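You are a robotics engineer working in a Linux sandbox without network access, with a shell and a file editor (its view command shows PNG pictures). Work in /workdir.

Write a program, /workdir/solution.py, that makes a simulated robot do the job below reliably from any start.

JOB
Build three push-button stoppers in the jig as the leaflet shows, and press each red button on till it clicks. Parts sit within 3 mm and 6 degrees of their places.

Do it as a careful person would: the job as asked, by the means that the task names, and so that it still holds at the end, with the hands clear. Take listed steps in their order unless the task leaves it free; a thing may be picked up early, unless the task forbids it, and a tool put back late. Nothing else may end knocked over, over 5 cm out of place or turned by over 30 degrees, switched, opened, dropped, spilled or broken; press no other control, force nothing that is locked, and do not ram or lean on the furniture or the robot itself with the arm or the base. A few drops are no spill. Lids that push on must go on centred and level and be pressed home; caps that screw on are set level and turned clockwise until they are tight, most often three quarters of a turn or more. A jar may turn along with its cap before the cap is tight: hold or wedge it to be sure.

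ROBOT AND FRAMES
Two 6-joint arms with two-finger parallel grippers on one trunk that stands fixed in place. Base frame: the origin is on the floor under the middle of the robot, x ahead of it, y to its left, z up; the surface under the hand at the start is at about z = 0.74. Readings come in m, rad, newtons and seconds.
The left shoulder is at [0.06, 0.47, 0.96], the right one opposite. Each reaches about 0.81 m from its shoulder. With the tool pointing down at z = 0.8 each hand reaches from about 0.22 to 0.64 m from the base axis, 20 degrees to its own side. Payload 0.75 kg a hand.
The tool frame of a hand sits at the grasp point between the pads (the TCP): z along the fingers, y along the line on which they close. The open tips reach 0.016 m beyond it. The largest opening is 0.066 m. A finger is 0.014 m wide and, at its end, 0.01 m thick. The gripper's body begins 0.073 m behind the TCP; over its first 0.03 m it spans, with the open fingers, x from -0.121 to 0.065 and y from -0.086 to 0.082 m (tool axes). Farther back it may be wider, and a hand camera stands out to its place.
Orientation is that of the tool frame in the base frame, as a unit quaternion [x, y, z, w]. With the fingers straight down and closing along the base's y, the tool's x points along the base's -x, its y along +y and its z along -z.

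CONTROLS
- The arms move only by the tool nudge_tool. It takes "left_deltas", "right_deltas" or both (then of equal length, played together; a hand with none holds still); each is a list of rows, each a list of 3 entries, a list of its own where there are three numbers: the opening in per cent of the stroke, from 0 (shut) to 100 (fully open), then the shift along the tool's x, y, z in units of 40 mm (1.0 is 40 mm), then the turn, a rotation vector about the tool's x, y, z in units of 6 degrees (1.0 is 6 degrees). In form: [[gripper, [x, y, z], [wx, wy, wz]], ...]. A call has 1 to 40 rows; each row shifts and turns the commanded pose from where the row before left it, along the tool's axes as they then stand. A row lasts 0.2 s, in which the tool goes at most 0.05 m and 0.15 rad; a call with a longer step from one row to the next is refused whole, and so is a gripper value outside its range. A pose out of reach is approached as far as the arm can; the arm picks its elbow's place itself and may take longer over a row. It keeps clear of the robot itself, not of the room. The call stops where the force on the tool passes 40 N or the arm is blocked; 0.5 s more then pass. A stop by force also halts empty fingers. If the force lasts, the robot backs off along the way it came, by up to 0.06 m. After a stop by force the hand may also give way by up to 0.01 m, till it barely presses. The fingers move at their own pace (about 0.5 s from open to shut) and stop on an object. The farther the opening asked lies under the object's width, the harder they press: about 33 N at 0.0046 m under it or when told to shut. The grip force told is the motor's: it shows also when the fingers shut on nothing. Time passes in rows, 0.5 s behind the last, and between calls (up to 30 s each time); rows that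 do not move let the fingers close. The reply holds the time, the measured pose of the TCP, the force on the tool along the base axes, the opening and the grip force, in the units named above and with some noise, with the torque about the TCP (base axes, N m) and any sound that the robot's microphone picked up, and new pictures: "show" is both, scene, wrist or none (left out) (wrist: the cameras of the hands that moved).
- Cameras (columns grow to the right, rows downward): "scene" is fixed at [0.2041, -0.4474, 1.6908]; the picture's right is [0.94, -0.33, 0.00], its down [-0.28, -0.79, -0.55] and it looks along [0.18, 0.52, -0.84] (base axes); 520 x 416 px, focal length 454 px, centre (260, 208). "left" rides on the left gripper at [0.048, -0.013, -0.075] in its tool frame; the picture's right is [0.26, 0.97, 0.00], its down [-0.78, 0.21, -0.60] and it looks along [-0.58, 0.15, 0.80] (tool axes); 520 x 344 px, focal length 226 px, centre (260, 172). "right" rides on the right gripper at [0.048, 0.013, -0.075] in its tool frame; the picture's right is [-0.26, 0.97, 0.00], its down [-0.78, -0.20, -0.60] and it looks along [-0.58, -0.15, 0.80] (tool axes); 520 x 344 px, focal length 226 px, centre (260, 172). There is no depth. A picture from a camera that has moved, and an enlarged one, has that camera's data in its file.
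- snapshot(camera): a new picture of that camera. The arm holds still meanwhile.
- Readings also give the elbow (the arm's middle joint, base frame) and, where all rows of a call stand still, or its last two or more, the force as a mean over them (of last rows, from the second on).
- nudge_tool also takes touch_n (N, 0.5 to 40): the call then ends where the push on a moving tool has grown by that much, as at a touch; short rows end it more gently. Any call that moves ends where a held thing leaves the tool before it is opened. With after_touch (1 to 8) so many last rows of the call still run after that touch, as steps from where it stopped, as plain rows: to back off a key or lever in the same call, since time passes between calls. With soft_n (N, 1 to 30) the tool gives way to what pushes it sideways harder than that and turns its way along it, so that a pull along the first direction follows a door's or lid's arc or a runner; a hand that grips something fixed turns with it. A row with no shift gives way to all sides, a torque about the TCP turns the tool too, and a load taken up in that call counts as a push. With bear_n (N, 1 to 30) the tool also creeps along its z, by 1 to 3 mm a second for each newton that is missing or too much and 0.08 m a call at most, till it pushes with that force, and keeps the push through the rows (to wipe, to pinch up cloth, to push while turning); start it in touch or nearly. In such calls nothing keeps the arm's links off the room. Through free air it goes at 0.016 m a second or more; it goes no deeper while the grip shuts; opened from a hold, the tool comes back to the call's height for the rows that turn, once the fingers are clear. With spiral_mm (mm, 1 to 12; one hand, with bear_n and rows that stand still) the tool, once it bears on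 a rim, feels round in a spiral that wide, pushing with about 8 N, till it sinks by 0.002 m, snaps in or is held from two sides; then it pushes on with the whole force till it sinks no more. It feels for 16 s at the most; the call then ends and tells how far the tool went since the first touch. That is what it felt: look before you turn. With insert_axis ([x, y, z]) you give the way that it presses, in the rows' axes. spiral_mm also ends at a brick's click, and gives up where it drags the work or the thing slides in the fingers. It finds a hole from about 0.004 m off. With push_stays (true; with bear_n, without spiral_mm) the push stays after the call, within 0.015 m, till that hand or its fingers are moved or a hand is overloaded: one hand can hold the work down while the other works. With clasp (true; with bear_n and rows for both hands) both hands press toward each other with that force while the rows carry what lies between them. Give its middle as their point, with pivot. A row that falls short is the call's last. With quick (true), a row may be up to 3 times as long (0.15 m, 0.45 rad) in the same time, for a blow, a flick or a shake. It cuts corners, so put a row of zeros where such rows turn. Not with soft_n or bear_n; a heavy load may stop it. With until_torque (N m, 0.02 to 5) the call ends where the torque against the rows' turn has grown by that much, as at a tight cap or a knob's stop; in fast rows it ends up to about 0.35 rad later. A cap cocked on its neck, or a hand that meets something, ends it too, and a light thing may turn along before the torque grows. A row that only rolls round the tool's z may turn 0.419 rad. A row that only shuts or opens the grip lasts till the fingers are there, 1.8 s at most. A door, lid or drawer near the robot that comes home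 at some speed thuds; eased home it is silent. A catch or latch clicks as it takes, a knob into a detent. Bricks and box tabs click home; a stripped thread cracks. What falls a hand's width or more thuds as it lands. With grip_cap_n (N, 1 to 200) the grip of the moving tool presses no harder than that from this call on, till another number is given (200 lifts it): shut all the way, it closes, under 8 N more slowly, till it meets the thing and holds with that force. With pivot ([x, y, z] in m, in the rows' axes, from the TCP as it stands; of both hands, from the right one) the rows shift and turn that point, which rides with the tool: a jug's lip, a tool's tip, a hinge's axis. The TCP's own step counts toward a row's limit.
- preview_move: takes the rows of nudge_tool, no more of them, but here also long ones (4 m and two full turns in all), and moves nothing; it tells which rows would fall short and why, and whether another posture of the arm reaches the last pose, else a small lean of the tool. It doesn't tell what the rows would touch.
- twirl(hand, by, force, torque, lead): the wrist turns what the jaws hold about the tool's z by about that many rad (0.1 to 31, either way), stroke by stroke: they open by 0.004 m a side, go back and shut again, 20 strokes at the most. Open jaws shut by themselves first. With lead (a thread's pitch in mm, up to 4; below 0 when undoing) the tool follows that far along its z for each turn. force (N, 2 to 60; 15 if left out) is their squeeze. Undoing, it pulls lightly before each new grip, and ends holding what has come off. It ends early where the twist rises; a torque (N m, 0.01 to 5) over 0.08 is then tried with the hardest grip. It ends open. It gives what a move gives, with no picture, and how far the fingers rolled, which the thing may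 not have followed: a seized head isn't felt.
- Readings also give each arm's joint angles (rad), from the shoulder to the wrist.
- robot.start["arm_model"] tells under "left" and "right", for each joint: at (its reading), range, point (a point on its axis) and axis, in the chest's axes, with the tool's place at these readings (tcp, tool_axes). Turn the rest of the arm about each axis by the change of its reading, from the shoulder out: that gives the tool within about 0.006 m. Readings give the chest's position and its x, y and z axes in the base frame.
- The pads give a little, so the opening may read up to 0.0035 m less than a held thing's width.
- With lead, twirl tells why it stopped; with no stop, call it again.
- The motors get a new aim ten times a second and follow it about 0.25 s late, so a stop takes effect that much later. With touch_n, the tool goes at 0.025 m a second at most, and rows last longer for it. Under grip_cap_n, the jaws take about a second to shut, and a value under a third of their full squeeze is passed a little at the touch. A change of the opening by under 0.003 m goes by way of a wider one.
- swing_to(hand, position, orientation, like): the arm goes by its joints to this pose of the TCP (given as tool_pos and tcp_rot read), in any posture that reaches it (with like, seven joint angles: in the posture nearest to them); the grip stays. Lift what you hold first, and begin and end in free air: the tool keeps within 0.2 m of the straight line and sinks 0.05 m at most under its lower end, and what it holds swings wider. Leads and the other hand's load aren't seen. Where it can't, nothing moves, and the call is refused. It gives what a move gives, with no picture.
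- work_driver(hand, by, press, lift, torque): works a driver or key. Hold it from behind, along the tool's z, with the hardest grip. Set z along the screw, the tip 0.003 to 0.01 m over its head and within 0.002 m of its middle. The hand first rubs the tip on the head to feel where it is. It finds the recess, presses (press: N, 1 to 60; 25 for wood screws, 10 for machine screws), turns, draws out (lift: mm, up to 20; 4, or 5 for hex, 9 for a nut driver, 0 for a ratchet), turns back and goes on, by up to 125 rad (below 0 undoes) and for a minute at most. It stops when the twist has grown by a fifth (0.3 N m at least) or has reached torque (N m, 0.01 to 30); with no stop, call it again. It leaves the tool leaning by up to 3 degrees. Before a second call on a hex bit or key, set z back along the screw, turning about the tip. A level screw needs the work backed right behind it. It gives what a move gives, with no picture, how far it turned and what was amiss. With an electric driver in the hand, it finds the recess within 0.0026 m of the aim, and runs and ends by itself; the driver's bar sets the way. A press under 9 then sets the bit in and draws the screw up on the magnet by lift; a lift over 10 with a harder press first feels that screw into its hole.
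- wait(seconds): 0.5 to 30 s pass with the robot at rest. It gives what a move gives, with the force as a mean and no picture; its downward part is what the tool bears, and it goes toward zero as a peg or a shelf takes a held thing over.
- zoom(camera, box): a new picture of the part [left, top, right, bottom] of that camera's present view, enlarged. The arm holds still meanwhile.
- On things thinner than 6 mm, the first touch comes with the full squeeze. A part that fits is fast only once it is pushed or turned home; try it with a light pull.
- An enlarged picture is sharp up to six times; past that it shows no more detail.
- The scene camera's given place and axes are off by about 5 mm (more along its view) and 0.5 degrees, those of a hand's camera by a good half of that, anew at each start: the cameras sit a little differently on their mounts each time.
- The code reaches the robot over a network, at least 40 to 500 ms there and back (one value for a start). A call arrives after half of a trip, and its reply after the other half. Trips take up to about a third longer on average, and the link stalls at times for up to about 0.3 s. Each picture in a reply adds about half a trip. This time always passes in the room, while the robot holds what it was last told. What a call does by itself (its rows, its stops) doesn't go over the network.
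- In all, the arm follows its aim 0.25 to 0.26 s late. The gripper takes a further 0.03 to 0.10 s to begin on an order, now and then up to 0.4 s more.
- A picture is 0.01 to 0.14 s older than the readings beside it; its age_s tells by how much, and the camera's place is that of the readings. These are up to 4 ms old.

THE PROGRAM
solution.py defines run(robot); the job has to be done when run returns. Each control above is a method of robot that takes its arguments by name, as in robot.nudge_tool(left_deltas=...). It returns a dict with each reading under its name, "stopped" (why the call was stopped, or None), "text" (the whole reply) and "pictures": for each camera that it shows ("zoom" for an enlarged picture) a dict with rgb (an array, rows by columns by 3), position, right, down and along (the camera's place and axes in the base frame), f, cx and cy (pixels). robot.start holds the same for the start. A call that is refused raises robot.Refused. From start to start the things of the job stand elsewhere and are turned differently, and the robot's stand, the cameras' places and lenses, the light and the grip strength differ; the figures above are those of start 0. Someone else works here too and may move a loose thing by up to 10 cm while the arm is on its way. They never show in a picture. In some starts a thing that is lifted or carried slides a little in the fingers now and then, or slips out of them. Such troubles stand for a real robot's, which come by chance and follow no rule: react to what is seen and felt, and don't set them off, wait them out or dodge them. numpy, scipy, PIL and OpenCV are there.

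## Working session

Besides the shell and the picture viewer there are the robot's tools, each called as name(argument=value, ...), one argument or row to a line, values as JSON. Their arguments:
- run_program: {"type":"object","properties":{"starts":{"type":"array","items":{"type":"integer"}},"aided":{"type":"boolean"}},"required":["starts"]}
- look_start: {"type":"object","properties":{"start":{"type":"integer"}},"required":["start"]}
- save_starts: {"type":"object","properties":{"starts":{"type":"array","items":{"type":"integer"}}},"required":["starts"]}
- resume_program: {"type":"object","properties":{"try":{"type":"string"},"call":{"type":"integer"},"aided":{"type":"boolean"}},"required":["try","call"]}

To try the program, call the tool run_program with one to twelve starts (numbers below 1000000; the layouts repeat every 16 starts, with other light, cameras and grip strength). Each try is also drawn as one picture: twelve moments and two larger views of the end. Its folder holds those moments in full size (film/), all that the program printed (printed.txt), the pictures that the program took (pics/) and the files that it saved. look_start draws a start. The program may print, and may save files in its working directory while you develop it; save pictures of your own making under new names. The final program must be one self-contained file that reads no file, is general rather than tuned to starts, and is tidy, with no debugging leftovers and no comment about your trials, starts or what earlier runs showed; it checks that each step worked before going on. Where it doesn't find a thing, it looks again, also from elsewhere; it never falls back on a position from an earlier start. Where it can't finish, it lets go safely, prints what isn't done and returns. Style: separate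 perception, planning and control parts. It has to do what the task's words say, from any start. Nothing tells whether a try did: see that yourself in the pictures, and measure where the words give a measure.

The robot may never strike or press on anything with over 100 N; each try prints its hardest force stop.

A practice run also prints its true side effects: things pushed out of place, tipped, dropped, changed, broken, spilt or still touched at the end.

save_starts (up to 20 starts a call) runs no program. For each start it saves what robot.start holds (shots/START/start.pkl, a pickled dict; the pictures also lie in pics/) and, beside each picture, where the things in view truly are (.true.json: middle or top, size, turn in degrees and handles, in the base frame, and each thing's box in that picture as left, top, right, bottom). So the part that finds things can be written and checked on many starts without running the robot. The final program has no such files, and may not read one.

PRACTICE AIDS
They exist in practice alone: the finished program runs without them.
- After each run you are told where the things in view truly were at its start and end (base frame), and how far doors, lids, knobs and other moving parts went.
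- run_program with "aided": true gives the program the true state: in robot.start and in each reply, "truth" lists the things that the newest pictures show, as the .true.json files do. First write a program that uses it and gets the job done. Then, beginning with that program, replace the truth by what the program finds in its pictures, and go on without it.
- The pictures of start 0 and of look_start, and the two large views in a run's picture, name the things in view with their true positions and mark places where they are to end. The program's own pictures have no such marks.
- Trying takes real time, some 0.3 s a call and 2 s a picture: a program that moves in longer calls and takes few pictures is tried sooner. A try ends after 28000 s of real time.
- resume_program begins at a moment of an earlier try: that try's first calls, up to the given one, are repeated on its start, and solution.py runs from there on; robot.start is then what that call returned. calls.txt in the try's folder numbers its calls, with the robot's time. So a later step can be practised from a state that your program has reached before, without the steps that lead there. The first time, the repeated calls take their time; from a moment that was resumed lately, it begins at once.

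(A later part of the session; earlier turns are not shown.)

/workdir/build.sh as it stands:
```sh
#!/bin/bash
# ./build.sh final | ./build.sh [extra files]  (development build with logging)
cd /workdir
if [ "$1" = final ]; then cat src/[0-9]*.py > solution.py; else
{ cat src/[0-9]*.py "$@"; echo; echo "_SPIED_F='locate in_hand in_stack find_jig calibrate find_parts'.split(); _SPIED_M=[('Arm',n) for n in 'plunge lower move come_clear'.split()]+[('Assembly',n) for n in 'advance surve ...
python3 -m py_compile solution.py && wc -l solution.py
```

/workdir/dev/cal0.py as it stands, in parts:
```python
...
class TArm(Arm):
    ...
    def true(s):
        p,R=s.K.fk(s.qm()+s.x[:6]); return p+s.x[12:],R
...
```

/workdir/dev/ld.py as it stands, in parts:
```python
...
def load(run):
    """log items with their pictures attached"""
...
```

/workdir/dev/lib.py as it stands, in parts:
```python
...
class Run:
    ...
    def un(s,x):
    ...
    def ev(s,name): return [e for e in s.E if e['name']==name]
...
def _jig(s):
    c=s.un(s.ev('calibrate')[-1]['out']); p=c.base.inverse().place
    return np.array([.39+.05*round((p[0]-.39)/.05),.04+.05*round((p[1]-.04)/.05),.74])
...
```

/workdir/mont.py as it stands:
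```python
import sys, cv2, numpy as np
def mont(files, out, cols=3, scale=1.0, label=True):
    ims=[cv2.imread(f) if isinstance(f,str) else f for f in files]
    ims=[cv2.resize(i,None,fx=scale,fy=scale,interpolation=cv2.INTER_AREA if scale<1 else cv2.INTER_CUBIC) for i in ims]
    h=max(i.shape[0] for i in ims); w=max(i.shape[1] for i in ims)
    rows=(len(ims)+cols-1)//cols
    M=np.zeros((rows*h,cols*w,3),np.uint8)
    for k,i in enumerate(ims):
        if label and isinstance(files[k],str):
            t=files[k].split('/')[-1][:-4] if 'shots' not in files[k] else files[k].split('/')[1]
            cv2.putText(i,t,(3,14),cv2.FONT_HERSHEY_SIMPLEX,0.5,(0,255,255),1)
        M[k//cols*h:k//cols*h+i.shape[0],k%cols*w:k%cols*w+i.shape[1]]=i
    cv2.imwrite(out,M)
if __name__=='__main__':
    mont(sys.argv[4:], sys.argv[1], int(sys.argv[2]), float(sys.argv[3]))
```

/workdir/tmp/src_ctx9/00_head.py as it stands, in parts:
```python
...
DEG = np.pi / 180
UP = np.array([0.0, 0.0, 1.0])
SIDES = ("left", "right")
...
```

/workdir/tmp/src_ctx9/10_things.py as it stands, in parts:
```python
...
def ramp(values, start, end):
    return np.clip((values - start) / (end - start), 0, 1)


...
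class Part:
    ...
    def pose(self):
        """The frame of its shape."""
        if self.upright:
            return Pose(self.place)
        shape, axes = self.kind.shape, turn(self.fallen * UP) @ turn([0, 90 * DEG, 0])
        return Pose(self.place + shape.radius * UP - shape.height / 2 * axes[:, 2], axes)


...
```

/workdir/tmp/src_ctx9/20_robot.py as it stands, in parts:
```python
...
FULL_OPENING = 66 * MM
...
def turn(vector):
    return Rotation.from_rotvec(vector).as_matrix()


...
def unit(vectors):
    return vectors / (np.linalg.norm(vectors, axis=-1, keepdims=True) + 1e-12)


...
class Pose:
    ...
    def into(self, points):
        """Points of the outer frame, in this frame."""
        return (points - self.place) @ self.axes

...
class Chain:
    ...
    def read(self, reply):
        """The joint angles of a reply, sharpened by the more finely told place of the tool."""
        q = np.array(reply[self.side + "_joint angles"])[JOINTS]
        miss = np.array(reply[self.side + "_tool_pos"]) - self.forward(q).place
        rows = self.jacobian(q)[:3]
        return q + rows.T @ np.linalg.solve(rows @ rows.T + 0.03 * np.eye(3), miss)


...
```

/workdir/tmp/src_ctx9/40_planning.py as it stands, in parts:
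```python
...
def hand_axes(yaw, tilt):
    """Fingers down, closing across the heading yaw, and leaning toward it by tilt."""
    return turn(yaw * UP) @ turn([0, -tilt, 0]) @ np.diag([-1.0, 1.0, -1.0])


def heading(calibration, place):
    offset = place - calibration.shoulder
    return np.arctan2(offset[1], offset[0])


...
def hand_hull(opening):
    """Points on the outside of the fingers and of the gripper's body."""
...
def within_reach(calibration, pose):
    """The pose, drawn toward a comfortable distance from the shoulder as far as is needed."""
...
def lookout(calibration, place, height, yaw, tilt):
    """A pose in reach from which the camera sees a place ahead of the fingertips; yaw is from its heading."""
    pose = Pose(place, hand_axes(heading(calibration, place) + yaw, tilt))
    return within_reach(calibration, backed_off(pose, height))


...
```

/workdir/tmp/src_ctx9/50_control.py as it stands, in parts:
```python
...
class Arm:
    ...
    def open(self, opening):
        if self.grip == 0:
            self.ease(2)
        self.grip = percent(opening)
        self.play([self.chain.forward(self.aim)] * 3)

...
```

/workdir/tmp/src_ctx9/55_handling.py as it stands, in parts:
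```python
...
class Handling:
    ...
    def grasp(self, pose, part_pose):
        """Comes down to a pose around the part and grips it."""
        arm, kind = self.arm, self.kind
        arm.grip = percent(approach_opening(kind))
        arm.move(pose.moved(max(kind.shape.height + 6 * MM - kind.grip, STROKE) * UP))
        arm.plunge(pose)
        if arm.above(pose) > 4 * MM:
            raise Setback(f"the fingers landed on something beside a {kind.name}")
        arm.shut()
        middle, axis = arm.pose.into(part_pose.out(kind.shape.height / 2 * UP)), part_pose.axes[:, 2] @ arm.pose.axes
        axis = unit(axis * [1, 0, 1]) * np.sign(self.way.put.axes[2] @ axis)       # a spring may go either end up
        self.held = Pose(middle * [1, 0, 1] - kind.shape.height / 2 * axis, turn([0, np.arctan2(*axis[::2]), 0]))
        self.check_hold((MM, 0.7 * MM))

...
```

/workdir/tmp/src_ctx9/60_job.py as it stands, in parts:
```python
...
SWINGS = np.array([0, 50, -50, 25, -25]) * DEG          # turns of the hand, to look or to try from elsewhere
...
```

View /workdir/tmp/b.png

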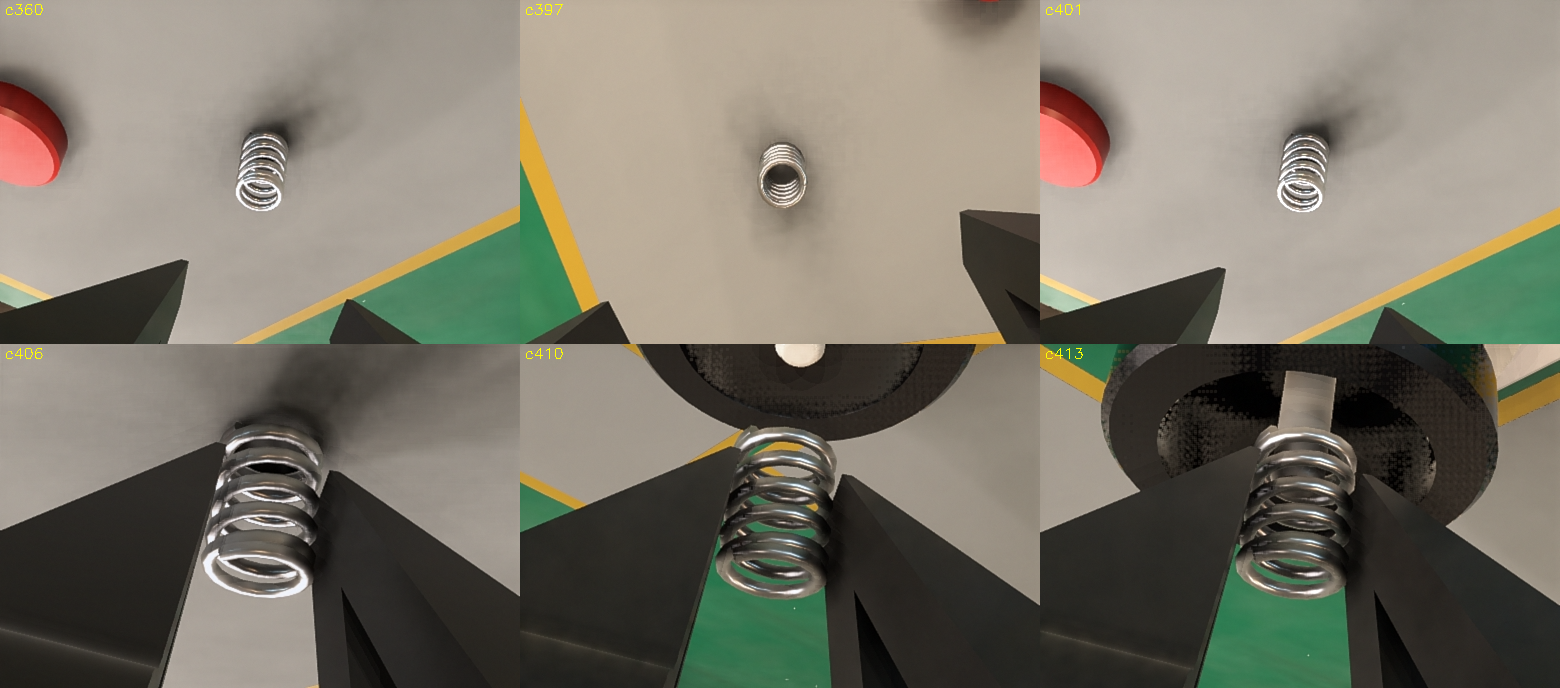

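View /workdir/tmp/a.png

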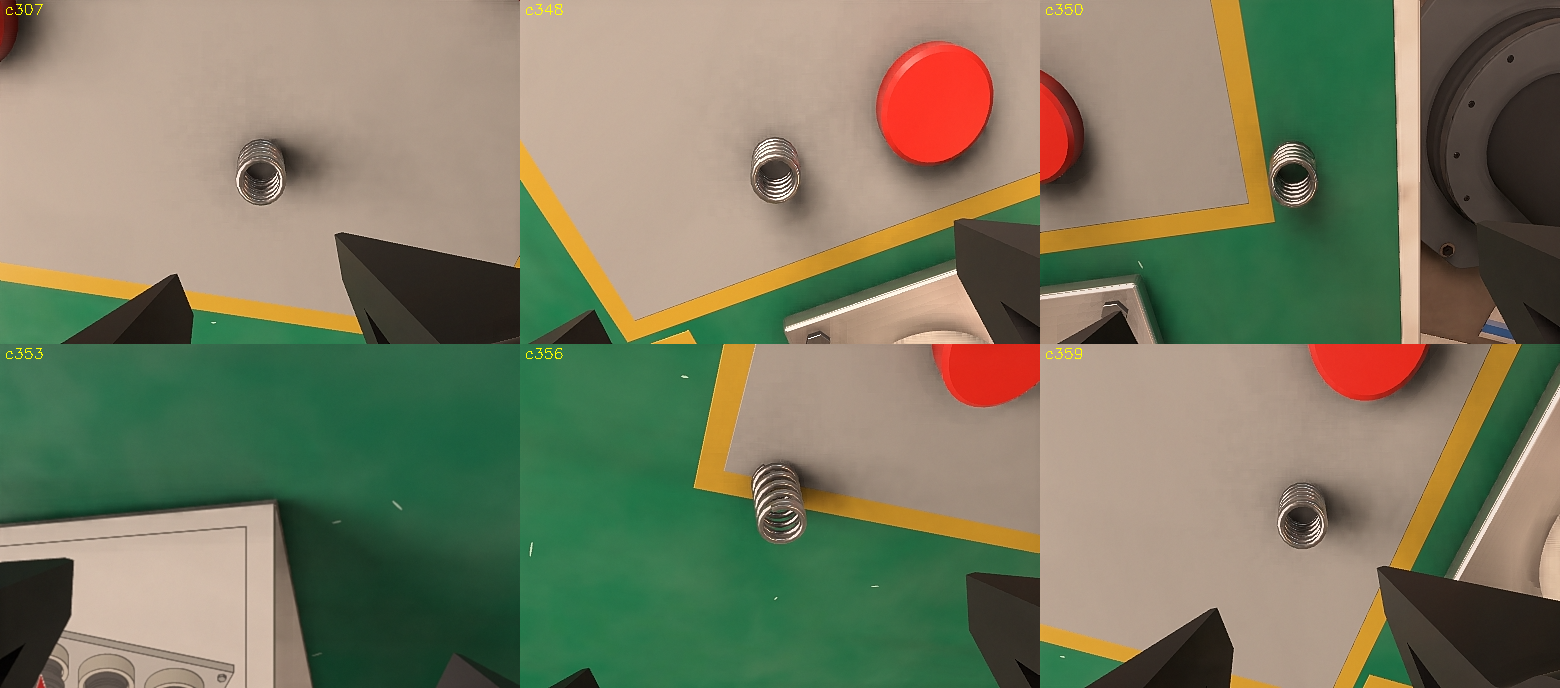

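```bash
cd /workdir && cat src/40_planning.py; python3 - <<'E'
import json,glob
for f in sorted(glob.glob('shots/*/pics/*scene*.true.json'))[:20]:
    T=json.load(open(f)); T=T if isinstance(T,list) else T.get('things',T)
    print(f,[{k:v for k,v in t.items() if k!='box'} for t in T if 'leaflet' in t['name'] or 'jig' in t['name']])
E
```

```text
# ======================================================================================
# Planning
# ======================================================================================

TILTS = np.array([0, 5, -5, 10, -10, 15, -15, 20, 24, 28, 32, 36, 42, 48]) * DEG
YAWS = np.arange(-90, 91, 15) * DEG
PAD_MIDDLE, PAD_HALF = 2 * MM, 7 * MM       # a pad's middle along the tool's x, and half its width
CARRY_HEIGHT = 82 * MM                      # clears the finished stoppers
SPARE_OPENING = 16 * MM
RELAY_COST = 8
FALLEN_GRIP = 3 * MM                        # a fallen spring is gripped this low
# The hand's tilts for taking a fallen spring and for letting it go. The last two only move it to where there is room.
RIGHTING_TILTS = np.array([(-30, 50), (-30, 42), (-20, 50), (50, -30), (42, -30), (50, -20), (0, 0), (20, 20)]) * DEG


def hand_axes(yaw, tilt):
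    """Fingers down, closing across the heading yaw, and leaning toward it by tilt."""
    return turn(yaw * UP) @ turn([0, -tilt, 0]) @ np.diag([-1.0, 1.0, -1.0])


def heading(calibration, place):
    offset = place - calibration.shoulder
    return np.arctan2(offset[1], offset[0])


def grasp_pose(kind, foot, yaw, tilt):
    """The pose of a hand that grips an upright part standing at foot."""
    axes, lean = hand_axes(yaw, tilt), np.sin(tilt)
    crossing = FINGERTIP + [PAD_MIDDLE + 6 * MM * lean, 0, 0]       # where the part's axis leaves the pads
    rise = (PAD_HALF - 6 * MM * abs(lean)) * abs(lean)              # of that point over their lowest corner
    return Pose(foot + (kind.grip + rise) * UP - axes @ crossing, axes)


def backed_off(pose, height):
    """The pose drawn back along the fingers until their tips are at this height."""
    fingers = pose.axes[:, 2]
    return pose.moved(fingers * (height - pose.out(FINGERTIP)[2]) / fingers[2])


def approach_opening(kind):
    return min(kind.width + SPARE_OPENING, FULL_OPENING)


def hand_hull(opening):
    """Points on the outside of the fingers and of the gripper's body."""
    ends = [[(x, side * (opening / 2 + y), z) for x in np.linspace(far, near, 4) for y in (0, thick / 2, thick)
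             for side in (-1, 1)]
            for z, far, near, thick in np.array([(16, -7, 11, 10), (-4, -7, 13, 11), (-62, -17, 24, 38)]) * MM]
    body = [(x, y, -73) for x, y in product(np.linspace(-121, 65, 12), np.linspace(-86, 86, 11))
            if abs(x) < 40 or abs(y) < 40] + list(product([65], [-35, 0, 35], [-88, -103, -125, -150]))
    return np.vstack([*np.linspace(ends[0], ends[1], 3), *np.linspace(ends[1], ends[2], 6), np.array(body) * MM])


def strain(calibration, pose):
    """How awkward a pose is for the arm: 0 at ease, infinite out of reach."""
    if not 0.2 < np.linalg.norm(calibration.chain.wrist(calibration.base.inverse() @ pose)) < 0.602:
        return np.inf
    q = calibration.joints(pose)
    if q[SHOULDER] > 1.18 or not 0.3 < q[PITCH] < 2.1 or abs(q[FOREARM]) > 1.2 or abs(q[ROLL]) > 2.6:
        return np.inf
    return 1.5 * ramp(q[ELBOW], 0.8, 0.42) ** 2 + ramp(q[PITCH], 0.5, 0.3) ** 2 + q[FOREARM] ** 2


def within_reach(calibration, pose):
    """The pose, drawn toward a comfortable distance from the shoulder as far as is needed."""
    outward = (pose.place - calibration.shoulder) * [1, 1, 0]
    for share in np.linspace(0, 1, 20):
        drawn = pose.moved(share * (0.35 * unit(outward) - outward))
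        if strain(calibration, drawn) < 1:
            return drawn
    raise Setback("a pose is out of reach")


def lookout(calibration, place, height, yaw, tilt):
    """A pose in reach from which the camera sees a place ahead of the fingertips; yaw is from its heading."""
    pose = Pose(place, hand_axes(heading(calibration, place) + yaw, tilt))
    return within_reach(calibration, backed_off(pose, height))


def viewpoints(calibration, first, place, height):
    """Poses for looking at a place: the given one, then two from which glare and shadows fall otherwise."""
    yield first
    for yaw, tilt in ((60 * DEG, 0), (-60 * DEG, 20 * DEG)):
        yield lookout(calibration, place, height, yaw, tilt)


def parking(calibration):
    """High up and to the side, out of the other arm's way."""
    outward = np.sign(calibration.chain.points[SHOULDER][1]) * 10 * DEG
    place = calibration.shoulder + turn(outward * UP) @ [0.24, 0, 0.03]
    return Pose(place, hand_axes(outward, -20 * DEG))


@dataclass(frozen=True)
class Transfer:
    """One arm takes a part to a stack or, without one, to a spot from where it is easier to go on."""
    cost: float
    side: str
    part: Part
    pick: Pose
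    put: Pose
    spot: np.ndarray
    stack: Stack = None


class Planner:
    """Chooses the next transfer for the table as it now stands, the hand turned by about swing from its heading."""

    def __init__(self, calibrations, parts, stacks, swing=0):
        self.calibrations, self.parts, self.stacks, self.swing = calibrations, parts, stacks, swing
        self.known = {}

    def room(self, side, points, beside):
        """How far points stay from the robot's own base and from every thing but the one they are beside."""
        things = np.array([(*part.place[:2], part.radius, part.kind.shape.height)
                           for part in self.parts if part is not beside]
                          + [(*stack.nest[:2], NEST.radius, stack.height)
                             for stack in self.stacks if stack is not beside])
        across = np.linalg.norm(points[:, None, :2] - things[:, :2], axis=2) - things[:, 2]
        plate = np.max(np.c_[np.abs(points[:, :2]) - PLATE, points[:, 2] - 8 * MM], axis=1)
        slab = np.max(self.calibrations[side].base.into(points)[:, ::2] - BASE_CORNER, axis=1)
        return min(np.maximum(across, points[:, None, 2] - things[:, 3]).min(), plate.min(), slab.min())

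    def easiest(self, side, kind, foot, tilt, yaws, beside):
        """The cost and the pose of the best grasp with this tilt and one of the yaws, given as (cost, yaw)."""
        calibration, hull, options = self.calibrations[side], hand_hull(approach_opening(kind)), []
        for cost, yaw in yaws:
            pose = grasp_pose(kind, foot, yaw, tilt)
            room = self.room(side, pose.out(hull), beside)
            if room > 0 and self.room(side, backed_off(pose, CARRY_HEIGHT).out(hull), beside) > 0:
                options.append((cost + (tilt / 0.35) ** 2 + 6 * ramp(room, 12 * MM, 0) ** 2, pose))
        best = np.inf, None
        for cost, pose in sorted(options, key=lambda option: option[0]):
            if cost < best[0]:
                cost += strain(calibration, pose)
            if cost < best[0]:
                cost += max(strain(calibration, pose.moved((CARRY_HEIGHT - foot[2]) * UP)),
                            strain(calibration, backed_off(pose, CARRY_HEIGHT)))
            best = min(best, (cost, pose), key=lambda option: option[0])
        return best

    def grasp(self, side, kind, foot, tilt, beside):
        """The cost and the pose of the best way to hold an upright part at foot with this tilt."""
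        key = side, tuple(foot), tilt, id(beside)
            yaws = zip(0.3 * (YAWS - self.swing) ** 2, heading(self.calibrations[side], foot) + YAWS)
            self.known[key] = self.easiest(side, kind, foot, tilt, yaws, beside)

    def transfer(self, side, part, spot, stack=None):
        """The cheapest way for this arm to take a part to a spot; the part keeps its tilt in the hand."""
        best = Transfer(np.inf, side, part, None, None, spot, stack)
        for tilt in TILTS:
            if 2 * (tilt / 0.35) ** 2 < best.cost:
                put_cost, put = self.grasp(side, part.kind, spot, tilt, stack or part)
                pick_cost, pick = self.grasp(side, part.kind, part.place, tilt, part)
                if pick_cost + put_cost < best.cost:
                    best = replace(best, cost=pick_cost + put_cost, pick=pick, put=put)
        return best

    def direct(self, part, stack):
        spot = stack.place + part.kind.release * UP
        return min((self.transfer(side, part, spot, stack) for side in SIDES), key=lambda way: way.cost)

    def free_spots(self, part):
        """Spots with room for a part and the fingers, those easiest for both arms first."""
        shoulders = np.array([calibration.shoulder for calibration in self.calibrations.values()])
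        spots = [np.array([x, y, 0]) for x, y in product(np.arange(-0.1, 0.2, 0.015), np.arange(-0.3, 0.3, 0.015))]
        spots = [spot for spot in spots if self.room(SIDES[0], spot[None], part) > part.kind.shape.radius + 12 * MM]
        return sorted(spots, key=lambda spot: np.linalg.norm(shoulders - spot, axis=1).max())

    def relay(self, part, stack):
        """The first half of a way by both arms."""
        ways = []
        for spot, (first, second) in product(self.free_spots(part)[:36:3], (SIDES, SIDES[::-1])):
            way = self.transfer(first, part, spot)
            if way.cost < np.inf:
                onward = self.transfer(second, Part(part.kind, spot), stack.place + part.kind.release * UP, stack)
                ways.append(replace(way, cost=way.cost + onward.cost))
        return min(ways, key=lambda way: way.cost, default=None)

    def righting(self, part):
        """Stands a fallen part up: the hand grips across it tilted one way, and lets go tilted the other way."""
        kind, spots, ways = replace(part.kind, grip=FALLEN_GRIP), self.free_spots(part)[:200:8], []
        across = [(30 * skew ** 2, part.fallen + end + skew)
                  for end, skew in product((0, np.pi), np.arange(-24, 25, 8) * DEG)]
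        for side, (pick_tilt, put_tilt) in product(SIDES, RIGHTING_TILTS):
            pick_cost, pick = self.easiest(side, kind, part.place, pick_tilt, across, part)
            lean = 90 * DEG - abs(put_tilt - pick_tilt)             # is left to it, and it rocks upright by itself
            for spot in spots if pick else ():
                put_cost, put = self.grasp(side, kind, spot, put_tilt, part)
                ways.append(Transfer(pick_cost + put_cost + 60 * lean ** 2, side, part, pick, put,
                                     spot + kind.shape.radius * np.sin(lean) * UP))
        return min(ways, key=lambda way: way.cost, default=None)

    def delivery(self, parts, stacks):
        """The easiest transfer of the best way to share these parts out among these stacks."""
        count = min(len(parts), len(stacks))
        plan = min(([self.direct(part, stack) for part, stack in zip(some, order)]
                    for some in combinations(parts, count) for order in permutations(stacks, count)),
                   key=lambda ways: sum(min(way.cost, RELAY_COST) for way in ways))
        way = min(plan, key=lambda way: way.cost)
        if way.cost > RELAY_COST:
            relay = self.relay(way.part, way.stack)
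            return relay if relay and relay.cost + RELAY_COST / 2 < way.cost else way
        return way

    def next_transfer(self, kind):
        parts = [part for part in self.parts if part.kind is kind]
        if not parts:
            raise Setback(f"no loose {kind.name} was found")
        upright = [part for part in parts if part.upright]
        way = (self.delivery(upright, [stack for stack in self.stacks if kind not in stack.kinds]) if upright
               else self.righting(parts[0]))
        if not way or way.cost == np.inf:
            raise Setback(f"no arm can get at a {kind.name}")
        return way
shots/0/pics/000_scene.true.json []
shots/1/pics/000_scene.true.json []
shots/10/pics/000_scene.true.json []
shots/104/pics/000_scene.true.json []
shots/11/pics/000_scene.true.json []
shots/12/pics/000_scene.true.json []
shots/13/pics/000_scene.true.json [{'name': 'leaflet', 'centre': [0.737, -0.043, 0.873], 'size': [0.42, 0.193, 0.265], 'yaw': -100.0, 'tilt': 0, 'foot_top_z': [0.74, 1.005]}]
shots/14/pics/000_scene.true.json []
shots/15/pics/000_scene.true.json []
shots/2/pics/000_scene.true.json []
shots/3/pics/000_scene.true.json []
shots/4/pics/000_scene.true.json []
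shots/5/pics/000_scene.true.json []
shots/6/pics/000_scene.true.json []
shots/7/pics/000_scene.true.json []
shots/8/pics/000_scene.true.json []
shots/9/pics/000_scene.true.json []
```

View /workdir/runs/043_start122/film.png

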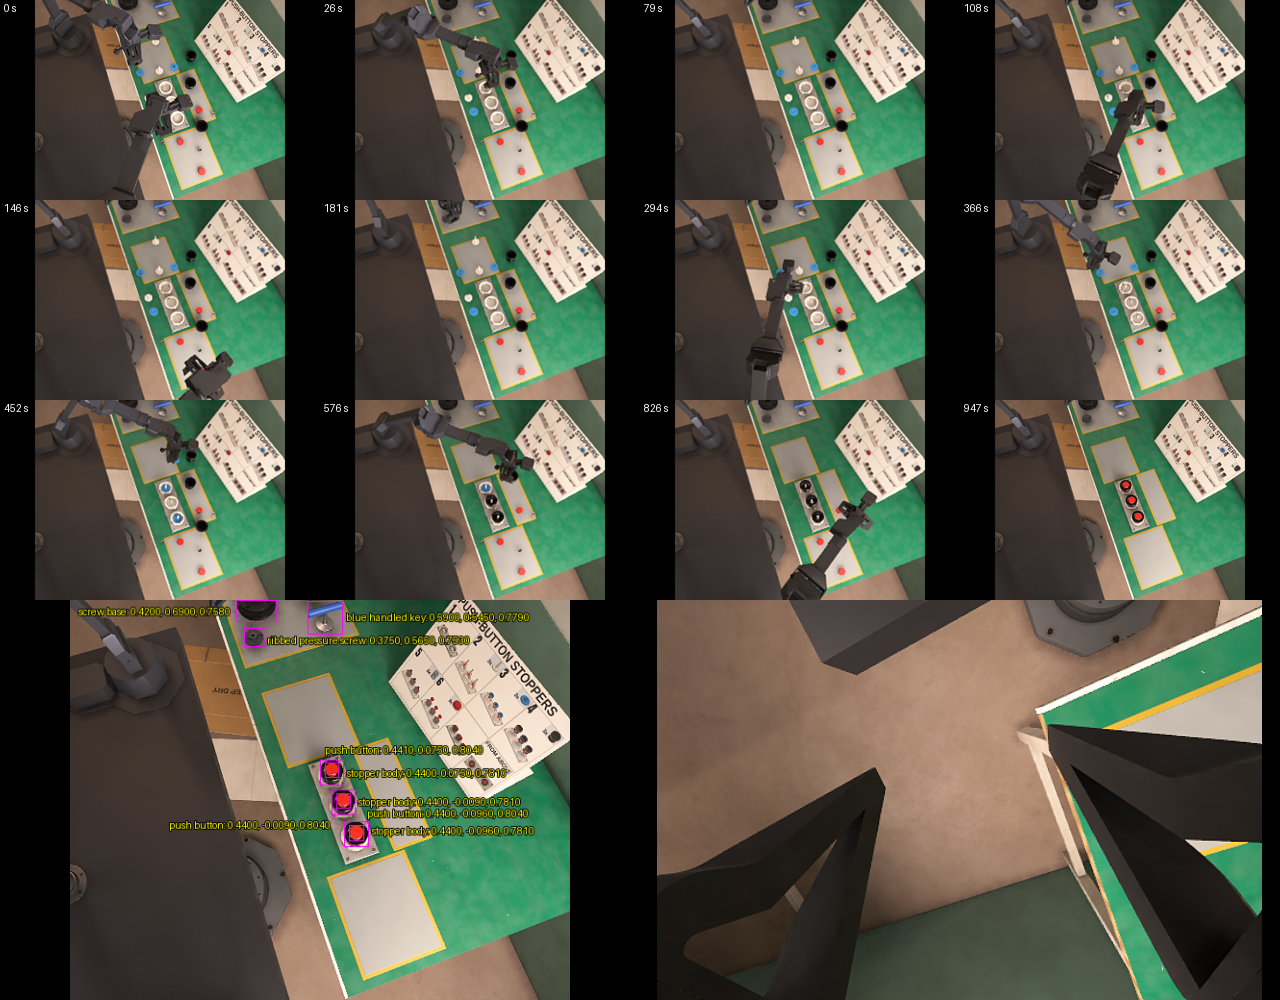

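```bash
cd /workdir && sed -n 30,80p dev/lib.py; cat dev/ld.py; ls runs | tr '\n' ' '; grep -h -o '"name": "leaflet"[^}]*' -r shots --include=*.true.json | sort | uniq -c | head -20
```

```text
    return list(T.values())
def quickcal(cal,S,side):
    T=[sh for s,n,sh in S if s==side and n=='snapshot']; G=sight_fingers([sh for s,n,sh in S if s==side and n=='zoom'][0],cal[side]); c=calibrate(cal[side],G)
    J=[find_jig(View(sh,c)) for sh in T]; k=int(np.argmax([a for a,p in J])); b=J[k][1].inverse(); v=c.values.copy(); v[:3]=b.place; v[3:6]=turn_between(np.eye(3),b.axes); c=replace(c,values=v)
    c=calibrate(c,G+sight_nests(T[k],c,.008))
    for r in (.012,.005):
        N=sum((sight_nests(sh,c,r) for sh in T),[]); c=calibrate(c,G+N)
    return c,T,N
class SceneView(View):
    def __init__(s,p):
        s.eye=Pose(np.array(p['position'])-.74*UP,Rotation.from_matrix(np.array([p[k] for k in('right','down','along')]).T).as_matrix()); s.focal=p['f']; s.centre=np.array([p['cx'],p['cy']])-.5
        s.rgb=np.float32(p['rgb']); s.tone=cv2.GaussianBlur(16*np.sqrt(s.rgb+8),(0,0),.6); s.clear=np.ones(s.rgb.shape[:2],np.float32)
KN={k.name:k for k in KINDS}
class Run:
    def __init__(s,run):
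        s.dir=run; s.L=load(run); s.E=pickle.load(open(run+'/events.pkl','rb')); s.cal={x:Calibration.as_told(s.L[0][2],x) if 'rgb' in s.L[0][2]['pictures'].get(x,{}) or True else None for x in SIDES}
    def un(s,x):
        if isinstance(x,tuple) and len(x) and isinstance(x[0],str):
            t=x[0]
            if t=='Pose': return Pose(x[1],x[2])
            if t=='Kind': return KN[x[1]]
            if t=='Shot':
                p=dict(next(iter(s.L[x[1]][2]['pictures'].values()))); p['rgb']=rgb(p); p['call']=x[1]; p['truth']=s.L[x[1]][2].get('truth'); return Shot(p,x[2],x[3])
            if t=='Cal': return replace(s.cal[x[1]],values=x[2])
            if t=='View': v=View(s.un(x[1]),replace(s.cal[x[2]],values=x[3])); v.cal=replace(s.cal[x[2]],values=x[3]); return v
            if t=='Arm': return x
            return globals()[t](**{k:s.un(v) for k,v in x[1].items()})
        if isinstance(x,list): return [s.un(v) for v in x]
        return x
    def ev(s,name): return [e for e in s.E if e['name']==name]
    def clock(s,c):
        while 'clock' not in s.L[min(c,len(s.L)-1)][2]: c-=1
        return s.L[min(c,len(s.L)-1)][2]['clock']
    def track(s,e,within):
        """positions of the steered point during event e"""
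        o=[]
        for x in s.ev('steer'):
            if within['call']<=x['call']<within['end']:
                a=x['args'][0]; c=replace(s.cal[a[1]],values=a[4]); A=Arm.__new__(Arm); A.calibration=c; A.chain=c.chain; A.q=a[2]; A.aim=a[3]; p=c.tool(a[2]).out(x['args'][1]); o.append(np.r_[(p-x['args'][2])[:2],p[2],A.pressure(),x['args'][3]]*1e3)
        return np.array(o)
def shown(v,shape,pose,size=(520,344)):
    return cv2.resize(draw(v,pose.out(outline(shape,pose.into(v.eye.place))[:,::2]),col=(0,255,0)),size)
def _jig(s):
    c=s.un(s.ev('calibrate')[-1]['out']); p=c.base.inverse().place
    return np.array([.39+.05*round((p[0]-.39)/.05),.04+.05*round((p[1]-.04)/.05),.74])
def _truth(s,call,kind):
    """[(foot x,y,z in the jig frame, tilt)] as told with that call"""
    if not hasattr(s,'J'): s.J=_jig(s)
    return [(np.r_[t['centre'][:2],t['foot_top_z'][0]]-s.J,t['tilt']) for t in s.L[call][2].get('truth') or [] if NAMES.get(t['name']) is kind]
Run.truth=_truth
import pickle, glob, json, cv2, numpy as np, os
def load(run):
    """log items with their pictures attached"""
    L=pickle.load(open(run+'/log.pkl','rb')); files=sorted(glob.glob(run+'/pics/*.png')); k=0; out=[]
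    fs={}
    for f in files:
        j=json.load(open(f[:-4]+'.json')); fs.setdefault((tuple(np.round(j['position'],4)),round(j['f'],1),round(j['cx'],1),round(j['cy'],1)),[]).append(f)
    for n,kw,r in L:
        for c,p in r.get('pictures',{}).items():
            key=(tuple(np.round(p['position'],4)),round(p['f'],1),round(p['cx'],1),round(p['cy'],1))
            if fs.get(key): p['file']=fs[key].pop(0)
    return L
def rgb(p): return cv2.imread(p['file'])[...,::-1].copy()
002_start0 003_start0 004_start0 005_start0 005_start5 006_start0 007_start0 008_start0 009_start0 010_start0 011_start0 012_start0 013_start0 014_start0 015_start0 016_start0 017_start0 018_start0 019_start0 020_start0 021_start16 021_start17 021_start18 021_start19 022_start0 023_start0 023_start1 023_start2 023_start3 024_start0 024_start10 024_start11 024_start6 025_start0 025_start1 025_start2 025_start3 025_start4 025_start5 025_start6 025_start7 026_start0 026_start6 027_start10 027_start11 027_start12 027_start13 027_start14 027_start15 027_start17 027_start18 027_start8 027_start9 028_start10 028_start11 028_start20 028_start21 028_start22 028_start23 028_start30 028_start32 028_start35 028_start8 029_start36 029_start37 029_start38 029_start39 029_start40 029_start41 029_start42 029_start43 029_start44 029_start45 030_start43 030_start46 030_start47 030_start48 030_start49 030_start50 030_start51 030_start59 031_start43 032_start1 032_start10 032_start13 032_start3 032_start30 032_start6 033_start1 033_start10 033_start13 033_start3 033_start30 033_start6 034_start1 034_start10 034_start13 034_start3 034_start30 034_start6 035_start10 035_start12 035_start18 035_start21 035_start3 035_start8 036_start60 036_start61 036_start62 036_start63 036_start64 036_start65 036_start66 036_start67 036_start68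 036_start69 037_start64 037_start70 037_start71 037_start72 037_start73 037_start74 037_start75 037_start78 038_start73 038_start78 038_start80 038_start81 038_start82 038_start83 038_start84 038_start85 038_start86 038_start87 039_start88 039_start89 039_start90 039_start91 039_start92 039_start93 039_start94 039_start95 039_start96 039_start97 040_start100 040_start101 040_start102 040_start103 040_start104 040_start107 040_start111 040_start112 040_start98 040_start99 041_start104 043_start113 043_start114 043_start115 043_start116 043_start117 043_start118 043_start119 043_start120 043_start121 043_start122       1 "name": "leaflet", "centre": [0.737, -0.043, 0.873], "size": [0.42, 0.193, 0.265], "yaw": -100.0, "tilt": 0, "foot_top_z": [0.74, 1.005], "box": [10, 192, 240, 344]
      1 "name": "leaflet", "centre": [0.737, -0.043, 0.873], "size": [0.42, 0.193, 0.265], "yaw": -100.0, "tilt": 0, "foot_top_z": [0.74, 1.005], "box": [168, 0, 374, 118]
      1 "name": "leaflet", "centre": [0.737, -0.043, 0.873], "size": [0.42, 0.193, 0.265], "yaw": -100.0, "tilt": 0, "foot_top_z": [0.74, 1.005], "box": [279, 193, 520, 344]
```

```bash
cd /workdir && cat > tmp/l1.py <<'E'
import glob,pickle,numpy as np,sys
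out={}
for run in sorted(glob.glob('runs/0[23]*_start*')):
    n=int(run.split('start')[1])
    try: L=pickle.load(open(run+'/log.pkl','rb'))
    except Exception: continue
    for _,kw,r in L:
        for t in (r.get('truth') or []) if isinstance(r,dict) else []:
            if t['name']=='leaflet': out.setdefault(n%16,set()).add((tuple(t['centre']),t['yaw'],tuple(t['size'])))
for k in sorted(out): print(k,out[k])
pickle.dump(out,open('tmp/leaflets.pkl','wb'))
E
python3 tmp/l1.py; sed -n 50,186p src/20_robot.py
```

```text
0 {((0.834, 0.094, 0.873), -93.0, (0.42, 0.193, 0.265))}
1 {((0.777, -0.091, 0.873), -99.0, (0.42, 0.193, 0.265))}
2 {((0.735, 0.094, 0.873), -84.0, (0.42, 0.193, 0.265))}
3 {((0.764, -0.006, 0.873), -80.0, (0.42, 0.193, 0.265))}
4 {((0.778, 0.154, 0.873), -101.0, (0.42, 0.193, 0.265)), ((0.778, 0.153, 0.873), -101.0, (0.42, 0.193, 0.265))}
5 {((0.766, -0.02, 0.873), -86.0, (0.42, 0.193, 0.265))}
6 {((0.792, -0.014, 0.873), -75.0, (0.42, 0.193, 0.265))}
7 {((0.77, -0.264, 0.873), -97.0, (0.42, 0.193, 0.265))}
8 {((0.764, -0.051, 0.873), -95.0, (0.42, 0.193, 0.265))}
9 {((0.799, -0.19, 0.873), -88.0, (0.42, 0.193, 0.265))}
10 {((0.822, 0.105, 0.873), -81.0, (0.42, 0.193, 0.265))}
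11 {((0.806, 0.031, 0.873), -91.0, (0.42, 0.193, 0.265))}
12 {((0.78, -0.117, 0.873), -102.0, (0.42, 0.193, 0.265))}
13 {((0.737, -0.043, 0.873), -100.0, (0.42, 0.193, 0.265))}
14 {((0.77, 0.044, 0.873), -96.0, (0.42, 0.193, 0.265))}
15 {((0.771, -0.041, 0.873), -88.0, (0.42, 0.193, 0.265))}
FINGER = ((15.5, -0.7, 9.1, 0, 1.4), (-4.5, -4.7, 13.1, 0, 10), (-62, -17, 24, 5, 38))


def finger_corners(opening):
    """For each finger the corners of its cross-sections, in the tool frame."""
    return np.array([[(x, side * (opening / MM / 2 + y), z) for z, far, near, inner, outer in FINGER
                      for x, y in ((near, outer), (near, inner), (far, inner), (far, outer))]
                     for side in (-1, 1)]) * MM


class Chain:
    """One arm's links as the robot itself reckons them, in the base frame."""

    def __init__(self, start, side):
        model = start["arm_model"][side]
        chest = np.array(start["chest position"])
        self.side = side
        self.rest = np.array(model["at"])[JOINTS]
        self.points = np.array(model["point"])[JOINTS] + chest
        self.lines = unit(np.array(model["axis"])[JOINTS])
        self.tool = Pose(np.array(model["tcp"]) + chest,
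                         Rotation.from_matrix(np.array(model["tool_axes"]).T).as_matrix())

    def unfold(self, q):
        """The tool's pose, and a point on and the direction of each joint's axis."""
        link, points, lines = Pose(np.zeros(3)), [], []
        for point, spin in zip(self.points, turn(self.lines * (q - self.rest)[:, None])):
            points.append(link.out(point))
            lines.append(link.axes @ self.lines[len(lines)])
            link = link @ Pose(point - spin @ point, spin)
        return link @ self.tool, np.array(points), np.array(lines)

    def forward(self, q):
        return self.unfold(q)[0]

    def jacobian(self, q):
        """How the tool shifts (three rows) and turns (three rows) with each joint."""
        tool, points, lines = self.unfold(q)
        return np.vstack([np.cross(lines, tool.place - points).T, lines.T])

    def wrist(self, pose):
        """The way from the shoulder to the wrist for a pose of the tool."""
        return pose.out(self.tool.into(self.points[PITCH])) - self.points[SHOULDER]

    def inverse(self, pose):
        """The joint angles, elbow up and wrist bent down, for a pose or the nearest one in reach."""
        upper = self.points[ELBOW] - self.points[SHOULDER]
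        fore = self.points[PITCH] - self.points[ELBOW]
        a, b, wrist = np.linalg.norm(upper), np.linalg.norm(fore), self.wrist(pose)
        span = np.clip(np.linalg.norm(wrist), 0.15, a + b - 2 * MM)
        pose = pose.moved(span * unit(wrist) - wrist)

        def dip(vector):
            return np.arctan2(-vector[2], np.cross(self.lines[SHOULDER], UP) @ vector)

        heading = np.cross(self.lines[SHOULDER], UP)
        q = self.rest.copy()
        q[WAIST] += (np.arctan2(wrist[1], wrist[0]) - np.arctan2(heading[1], heading[0])) * self.lines[WAIST][2]
        q[SHOULDER] += (np.arcsin(-unit(wrist)[2]) - dip(upper)
                        - np.arccos((a * a + span * span - b * b) / (2 * a * span)))
        q[ELBOW] += np.arccos((span * span - a * a - b * b) / (2 * a * b)) - (dip(fore) - dip(upper))
        q[FOREARM:] = 0
        _, points, lines = self.unfold(q)
        forearm, finger = unit(points[PITCH] - points[ELBOW]), pose.axes[:, 2]
        across = np.cross(forearm, finger)
        q[FOREARM] = np.arctan2(np.cross(lines[PITCH], across) @ lines[FOREARM], lines[PITCH] @ across)
        q[PITCH] = np.arccos(np.clip(forearm @ finger, -1, 1))
        tool, _, lines = self.unfold(q)
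        q[ROLL] = turn_between(tool.axes, pose.axes) @ lines[ROLL]
        for _ in range(3):
            tool = self.forward(q)
            miss = np.r_[pose.place - tool.place, turn_between(tool.axes, pose.axes)]
            q += np.linalg.lstsq(self.jacobian(q), miss, rcond=1e-3)[0]
        return q

    def read(self, reply):
        """The joint angles of a reply, sharpened by the more finely told place of the tool."""
        q = np.array(reply[self.side + "_joint angles"])[JOINTS]
        miss = np.array(reply[self.side + "_tool_pos"]) - self.forward(q).place
        rows = self.jacobian(q)[:3]
        return q + rows.T @ np.linalg.solve(rows @ rows.T + 0.03 * np.eye(3), miss)


@dataclass(frozen=True)
class Calibration:
    """Where a hand and its camera truly are, in the jig frame, for given joint readings."""
    chain: Chain
    mount: Pose                             # the camera in the tool frame, as told
    values: np.ndarray                      # laid out like DOUBT

    #                 base shift       base turn         joint offsets
    DOUBT = np.array([0.3, 0.3, 0.02, 0.004, 0.004, 0.5, 0.008, 0.008, 0.05, 0.05, 0.05,
                      # camera shift        camera turn          focal length
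                      0.002, 0.002, 0.005, 0.005, 0.005, 0.005, 0.01])

    @classmethod
    def as_told(cls, start, side):
        chain, picture = Chain(start, side), start["pictures"][side]
        axes = Rotation.from_matrix(np.array([picture[k] for k in ("right", "down", "along")]).T).as_matrix()
        mount = chain.forward(chain.read(start)).inverse() @ Pose(np.array(picture["position"]), axes)
        return cls(chain, mount, np.zeros(len(cls.DOUBT)))

    @property
    def base(self):
        return Pose(self.values[:3] - TABLE_GUESS * UP, turn(self.values[3:6]))

    @property
    def offsets(self):
        return np.r_[0, self.values[6:11]]

    @property
    def eye(self):
        """The camera in the tool frame."""
        return self.mount @ Pose(self.values[11:14], turn(self.values[14:17]))

    @property
    def lens(self):
        return 1 + self.values[17]

    @property
    def shoulder(self):
        return self.base.out(self.chain.points[SHOULDER])

    def about(self, jig):
        """This calibration with its frame moved to where the jig was found."""
        base = jig.inverse() @ self.base
        return replace(self, values=np.r_[base.place + TABLE_GUESS * UP, turn_between(np.eye(3), base.axes),
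                                          self.values[6:]])

    def tool(self, q):
        return self.base @ self.chain.forward(q + self.offsets)

    def joints(self, pose):
        """The readings at which the tool truly has this pose."""
        return self.chain.inverse(self.base.inverse() @ pose) - self.offsets
```

```bash
cd /workdir && cat > tmp/l2.py <<'E'
exec(open('dev/lib.py').read())
LF=pickle.load(open('tmp/leaflets.pkl','rb')); done={}
if os.path.exists('tmp/cals.pkl'): done=pickle.load(open('tmp/cals.pkl','rb'))
else:
  for run in sorted(glob.glob('runs/03[0578]_start*')+glob.glob('runs/028_start*'),reverse=True):
    n=int(run.split('start')[1])%16
    if n in done: continue
    try:
        R=Run(run); C={}
        for e in R.ev('calibrate'): c=R.un(e['out']); C[c.chain.side]=c
        if len(C)==2: done[n]=(_jig(R),C)
    except Exception as x: print(run,x)
  pickle.dump(done,open('tmp/cals.pkl','wb'))
hull=hand_hull(FULL_OPENING)
def clearance(pose,n,J):
    c,yaw,size=sorted(LF[n])[0]; F=Pose(np.r_[c[:2],.74]-J,turn((yaw+90)*DEG*UP)); p=F.into(pose.out(hull))
    a=np.array([-.0965,0]); d=unit(np.array([.193,.265])); q=p[:,::2]-a; t=np.clip(q@d,0,.328); 
    side=q@np.array([-d[1],d[0]]); dist=np.linalg.norm(q-t[:,None]*d,axis=1)*np.sign(side); out=np.abs(p[:,1])-.21
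    return np.where(out>0,np.hypot(out,np.maximum(dist,0)),dist).min()
if __name__=='__main__':
  for n in sorted(done):
    J,C=done[n]; res=[]
    for x,y,swing in product((.2,.24,.28,.32),np.arange(-.42,.53,.05),SWINGS[:3]):
        place=np.array([x,y,0]); side=min(SIDES,key=lambda s:np.linalg.norm(C[s].shoulder-place)); c=C[side]
        far=ramp(np.linalg.norm((c.shoulder-place)[:2]),.55,.65)
        res.append((clearance(lookout(c,place,.1,(1-far)*swing,far*24*DEG),n,J),x,y,swing/DEG))
    res=np.array(res); sw=[]
    for y,swing in product(np.linspace(-.36,.42,7),SWINGS):
        place=np.array([.16,y,0]); side=min(SIDES,key=lambda s:np.linalg.norm(C[s].shoulder-place)); c=C[side]
        sw.append(clearance(within_reach(c,Pose(place+.21*UP,hand_axes(heading(c,place)+swing,-18*DEG))),n,J))
    print(n,J,'by x',[round(res[res[:,1]==x,0].min()*1e3) for x in (.2,.24,.28,.32)],'worst',res[res[:,0].argmin()][1:],'sweep',round(min(sw)*1e3))
E
python3 tmp/l2.py
```

```text
0 [0.44 0.04 0.74] by x [135, 120, 94, 73] worst [0.32 0.23 0.  ] sweep 184
1 [ 0.39 -0.06  0.74] by x [61, 60, 59, 28] worst [ 0.32 -0.17  0.  ] sweep 113
2 [0.34 0.09 0.74] by x [73, 42, 37, 37] worst [0.28 0.28 0.  ] sweep 126
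3 [0.39 0.04 0.74] by x [68, 68, 41, 22] worst [0.32 0.08 0.  ] sweep 120
4 [0.39 0.14 0.74] by x [108, 86, 81, 61] worst [0.32 0.03 0.  ] sweep 161
5 [0.39 0.09 0.74] by x [98, 89, 58, 40] worst [0.32 0.03 0.  ] sweep 143
6 [ 0.44 -0.01  0.74] by x [71, 40, 37, 28] worst [0.32 0.13 0.  ] sweep 125
7 [ 0.39 -0.16  0.74] by x [60, 47, 44, 39] worst [ 0.32 -0.27  0.  ] sweep 110
8 [0.39 0.04 0.74] by x [72, 74, 58, 27] worst [ 0.32 -0.22  0.  ] sweep 116
9 [ 0.44 -0.06  0.74] by x [100, 89, 62, 39] worst [ 0.32 -0.22  0.  ] sweep 145
10 [ 0.44 -0.01  0.74] by x [100, 90, 59, 43] worst [0.32 0.33 0.  ] sweep 149
11 [ 0.44 -0.06  0.74] by x [121, 92, 68, 63] worst [0.32 0.28 0.  ] sweep 174
12 [ 0.39 -0.06  0.74] by x [50, 52, 53, 26] worst [ 0.32 -0.17  0.  ] sweep 104
14 [0.39 0.14 0.74] by x [94, 85, 54, 47] worst [ 0.32 -0.27  0.  ] sweep 139
15 [ 0.39 -0.06  0.74] by x [99, 97, 68, 51] worst [ 0.32 -0.12  0.  ] sweep 152
```

```bash
cd /workdir && sed -i 's/the fingers landed on something beside a {kind.name}/the fingers did not get down around a {kind.name}/' src/55_handling.py && ./build.sh final && diff solution.py tmp/final_042.py; cp solution.py tmp/final_044.py
```

```text
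1579 solution.py
1261c1261
<             raise Setback(f"the fingers did not get down around a {kind.name}")
---
>             raise Setback(f"the fingers landed on something beside a {kind.name}")
```

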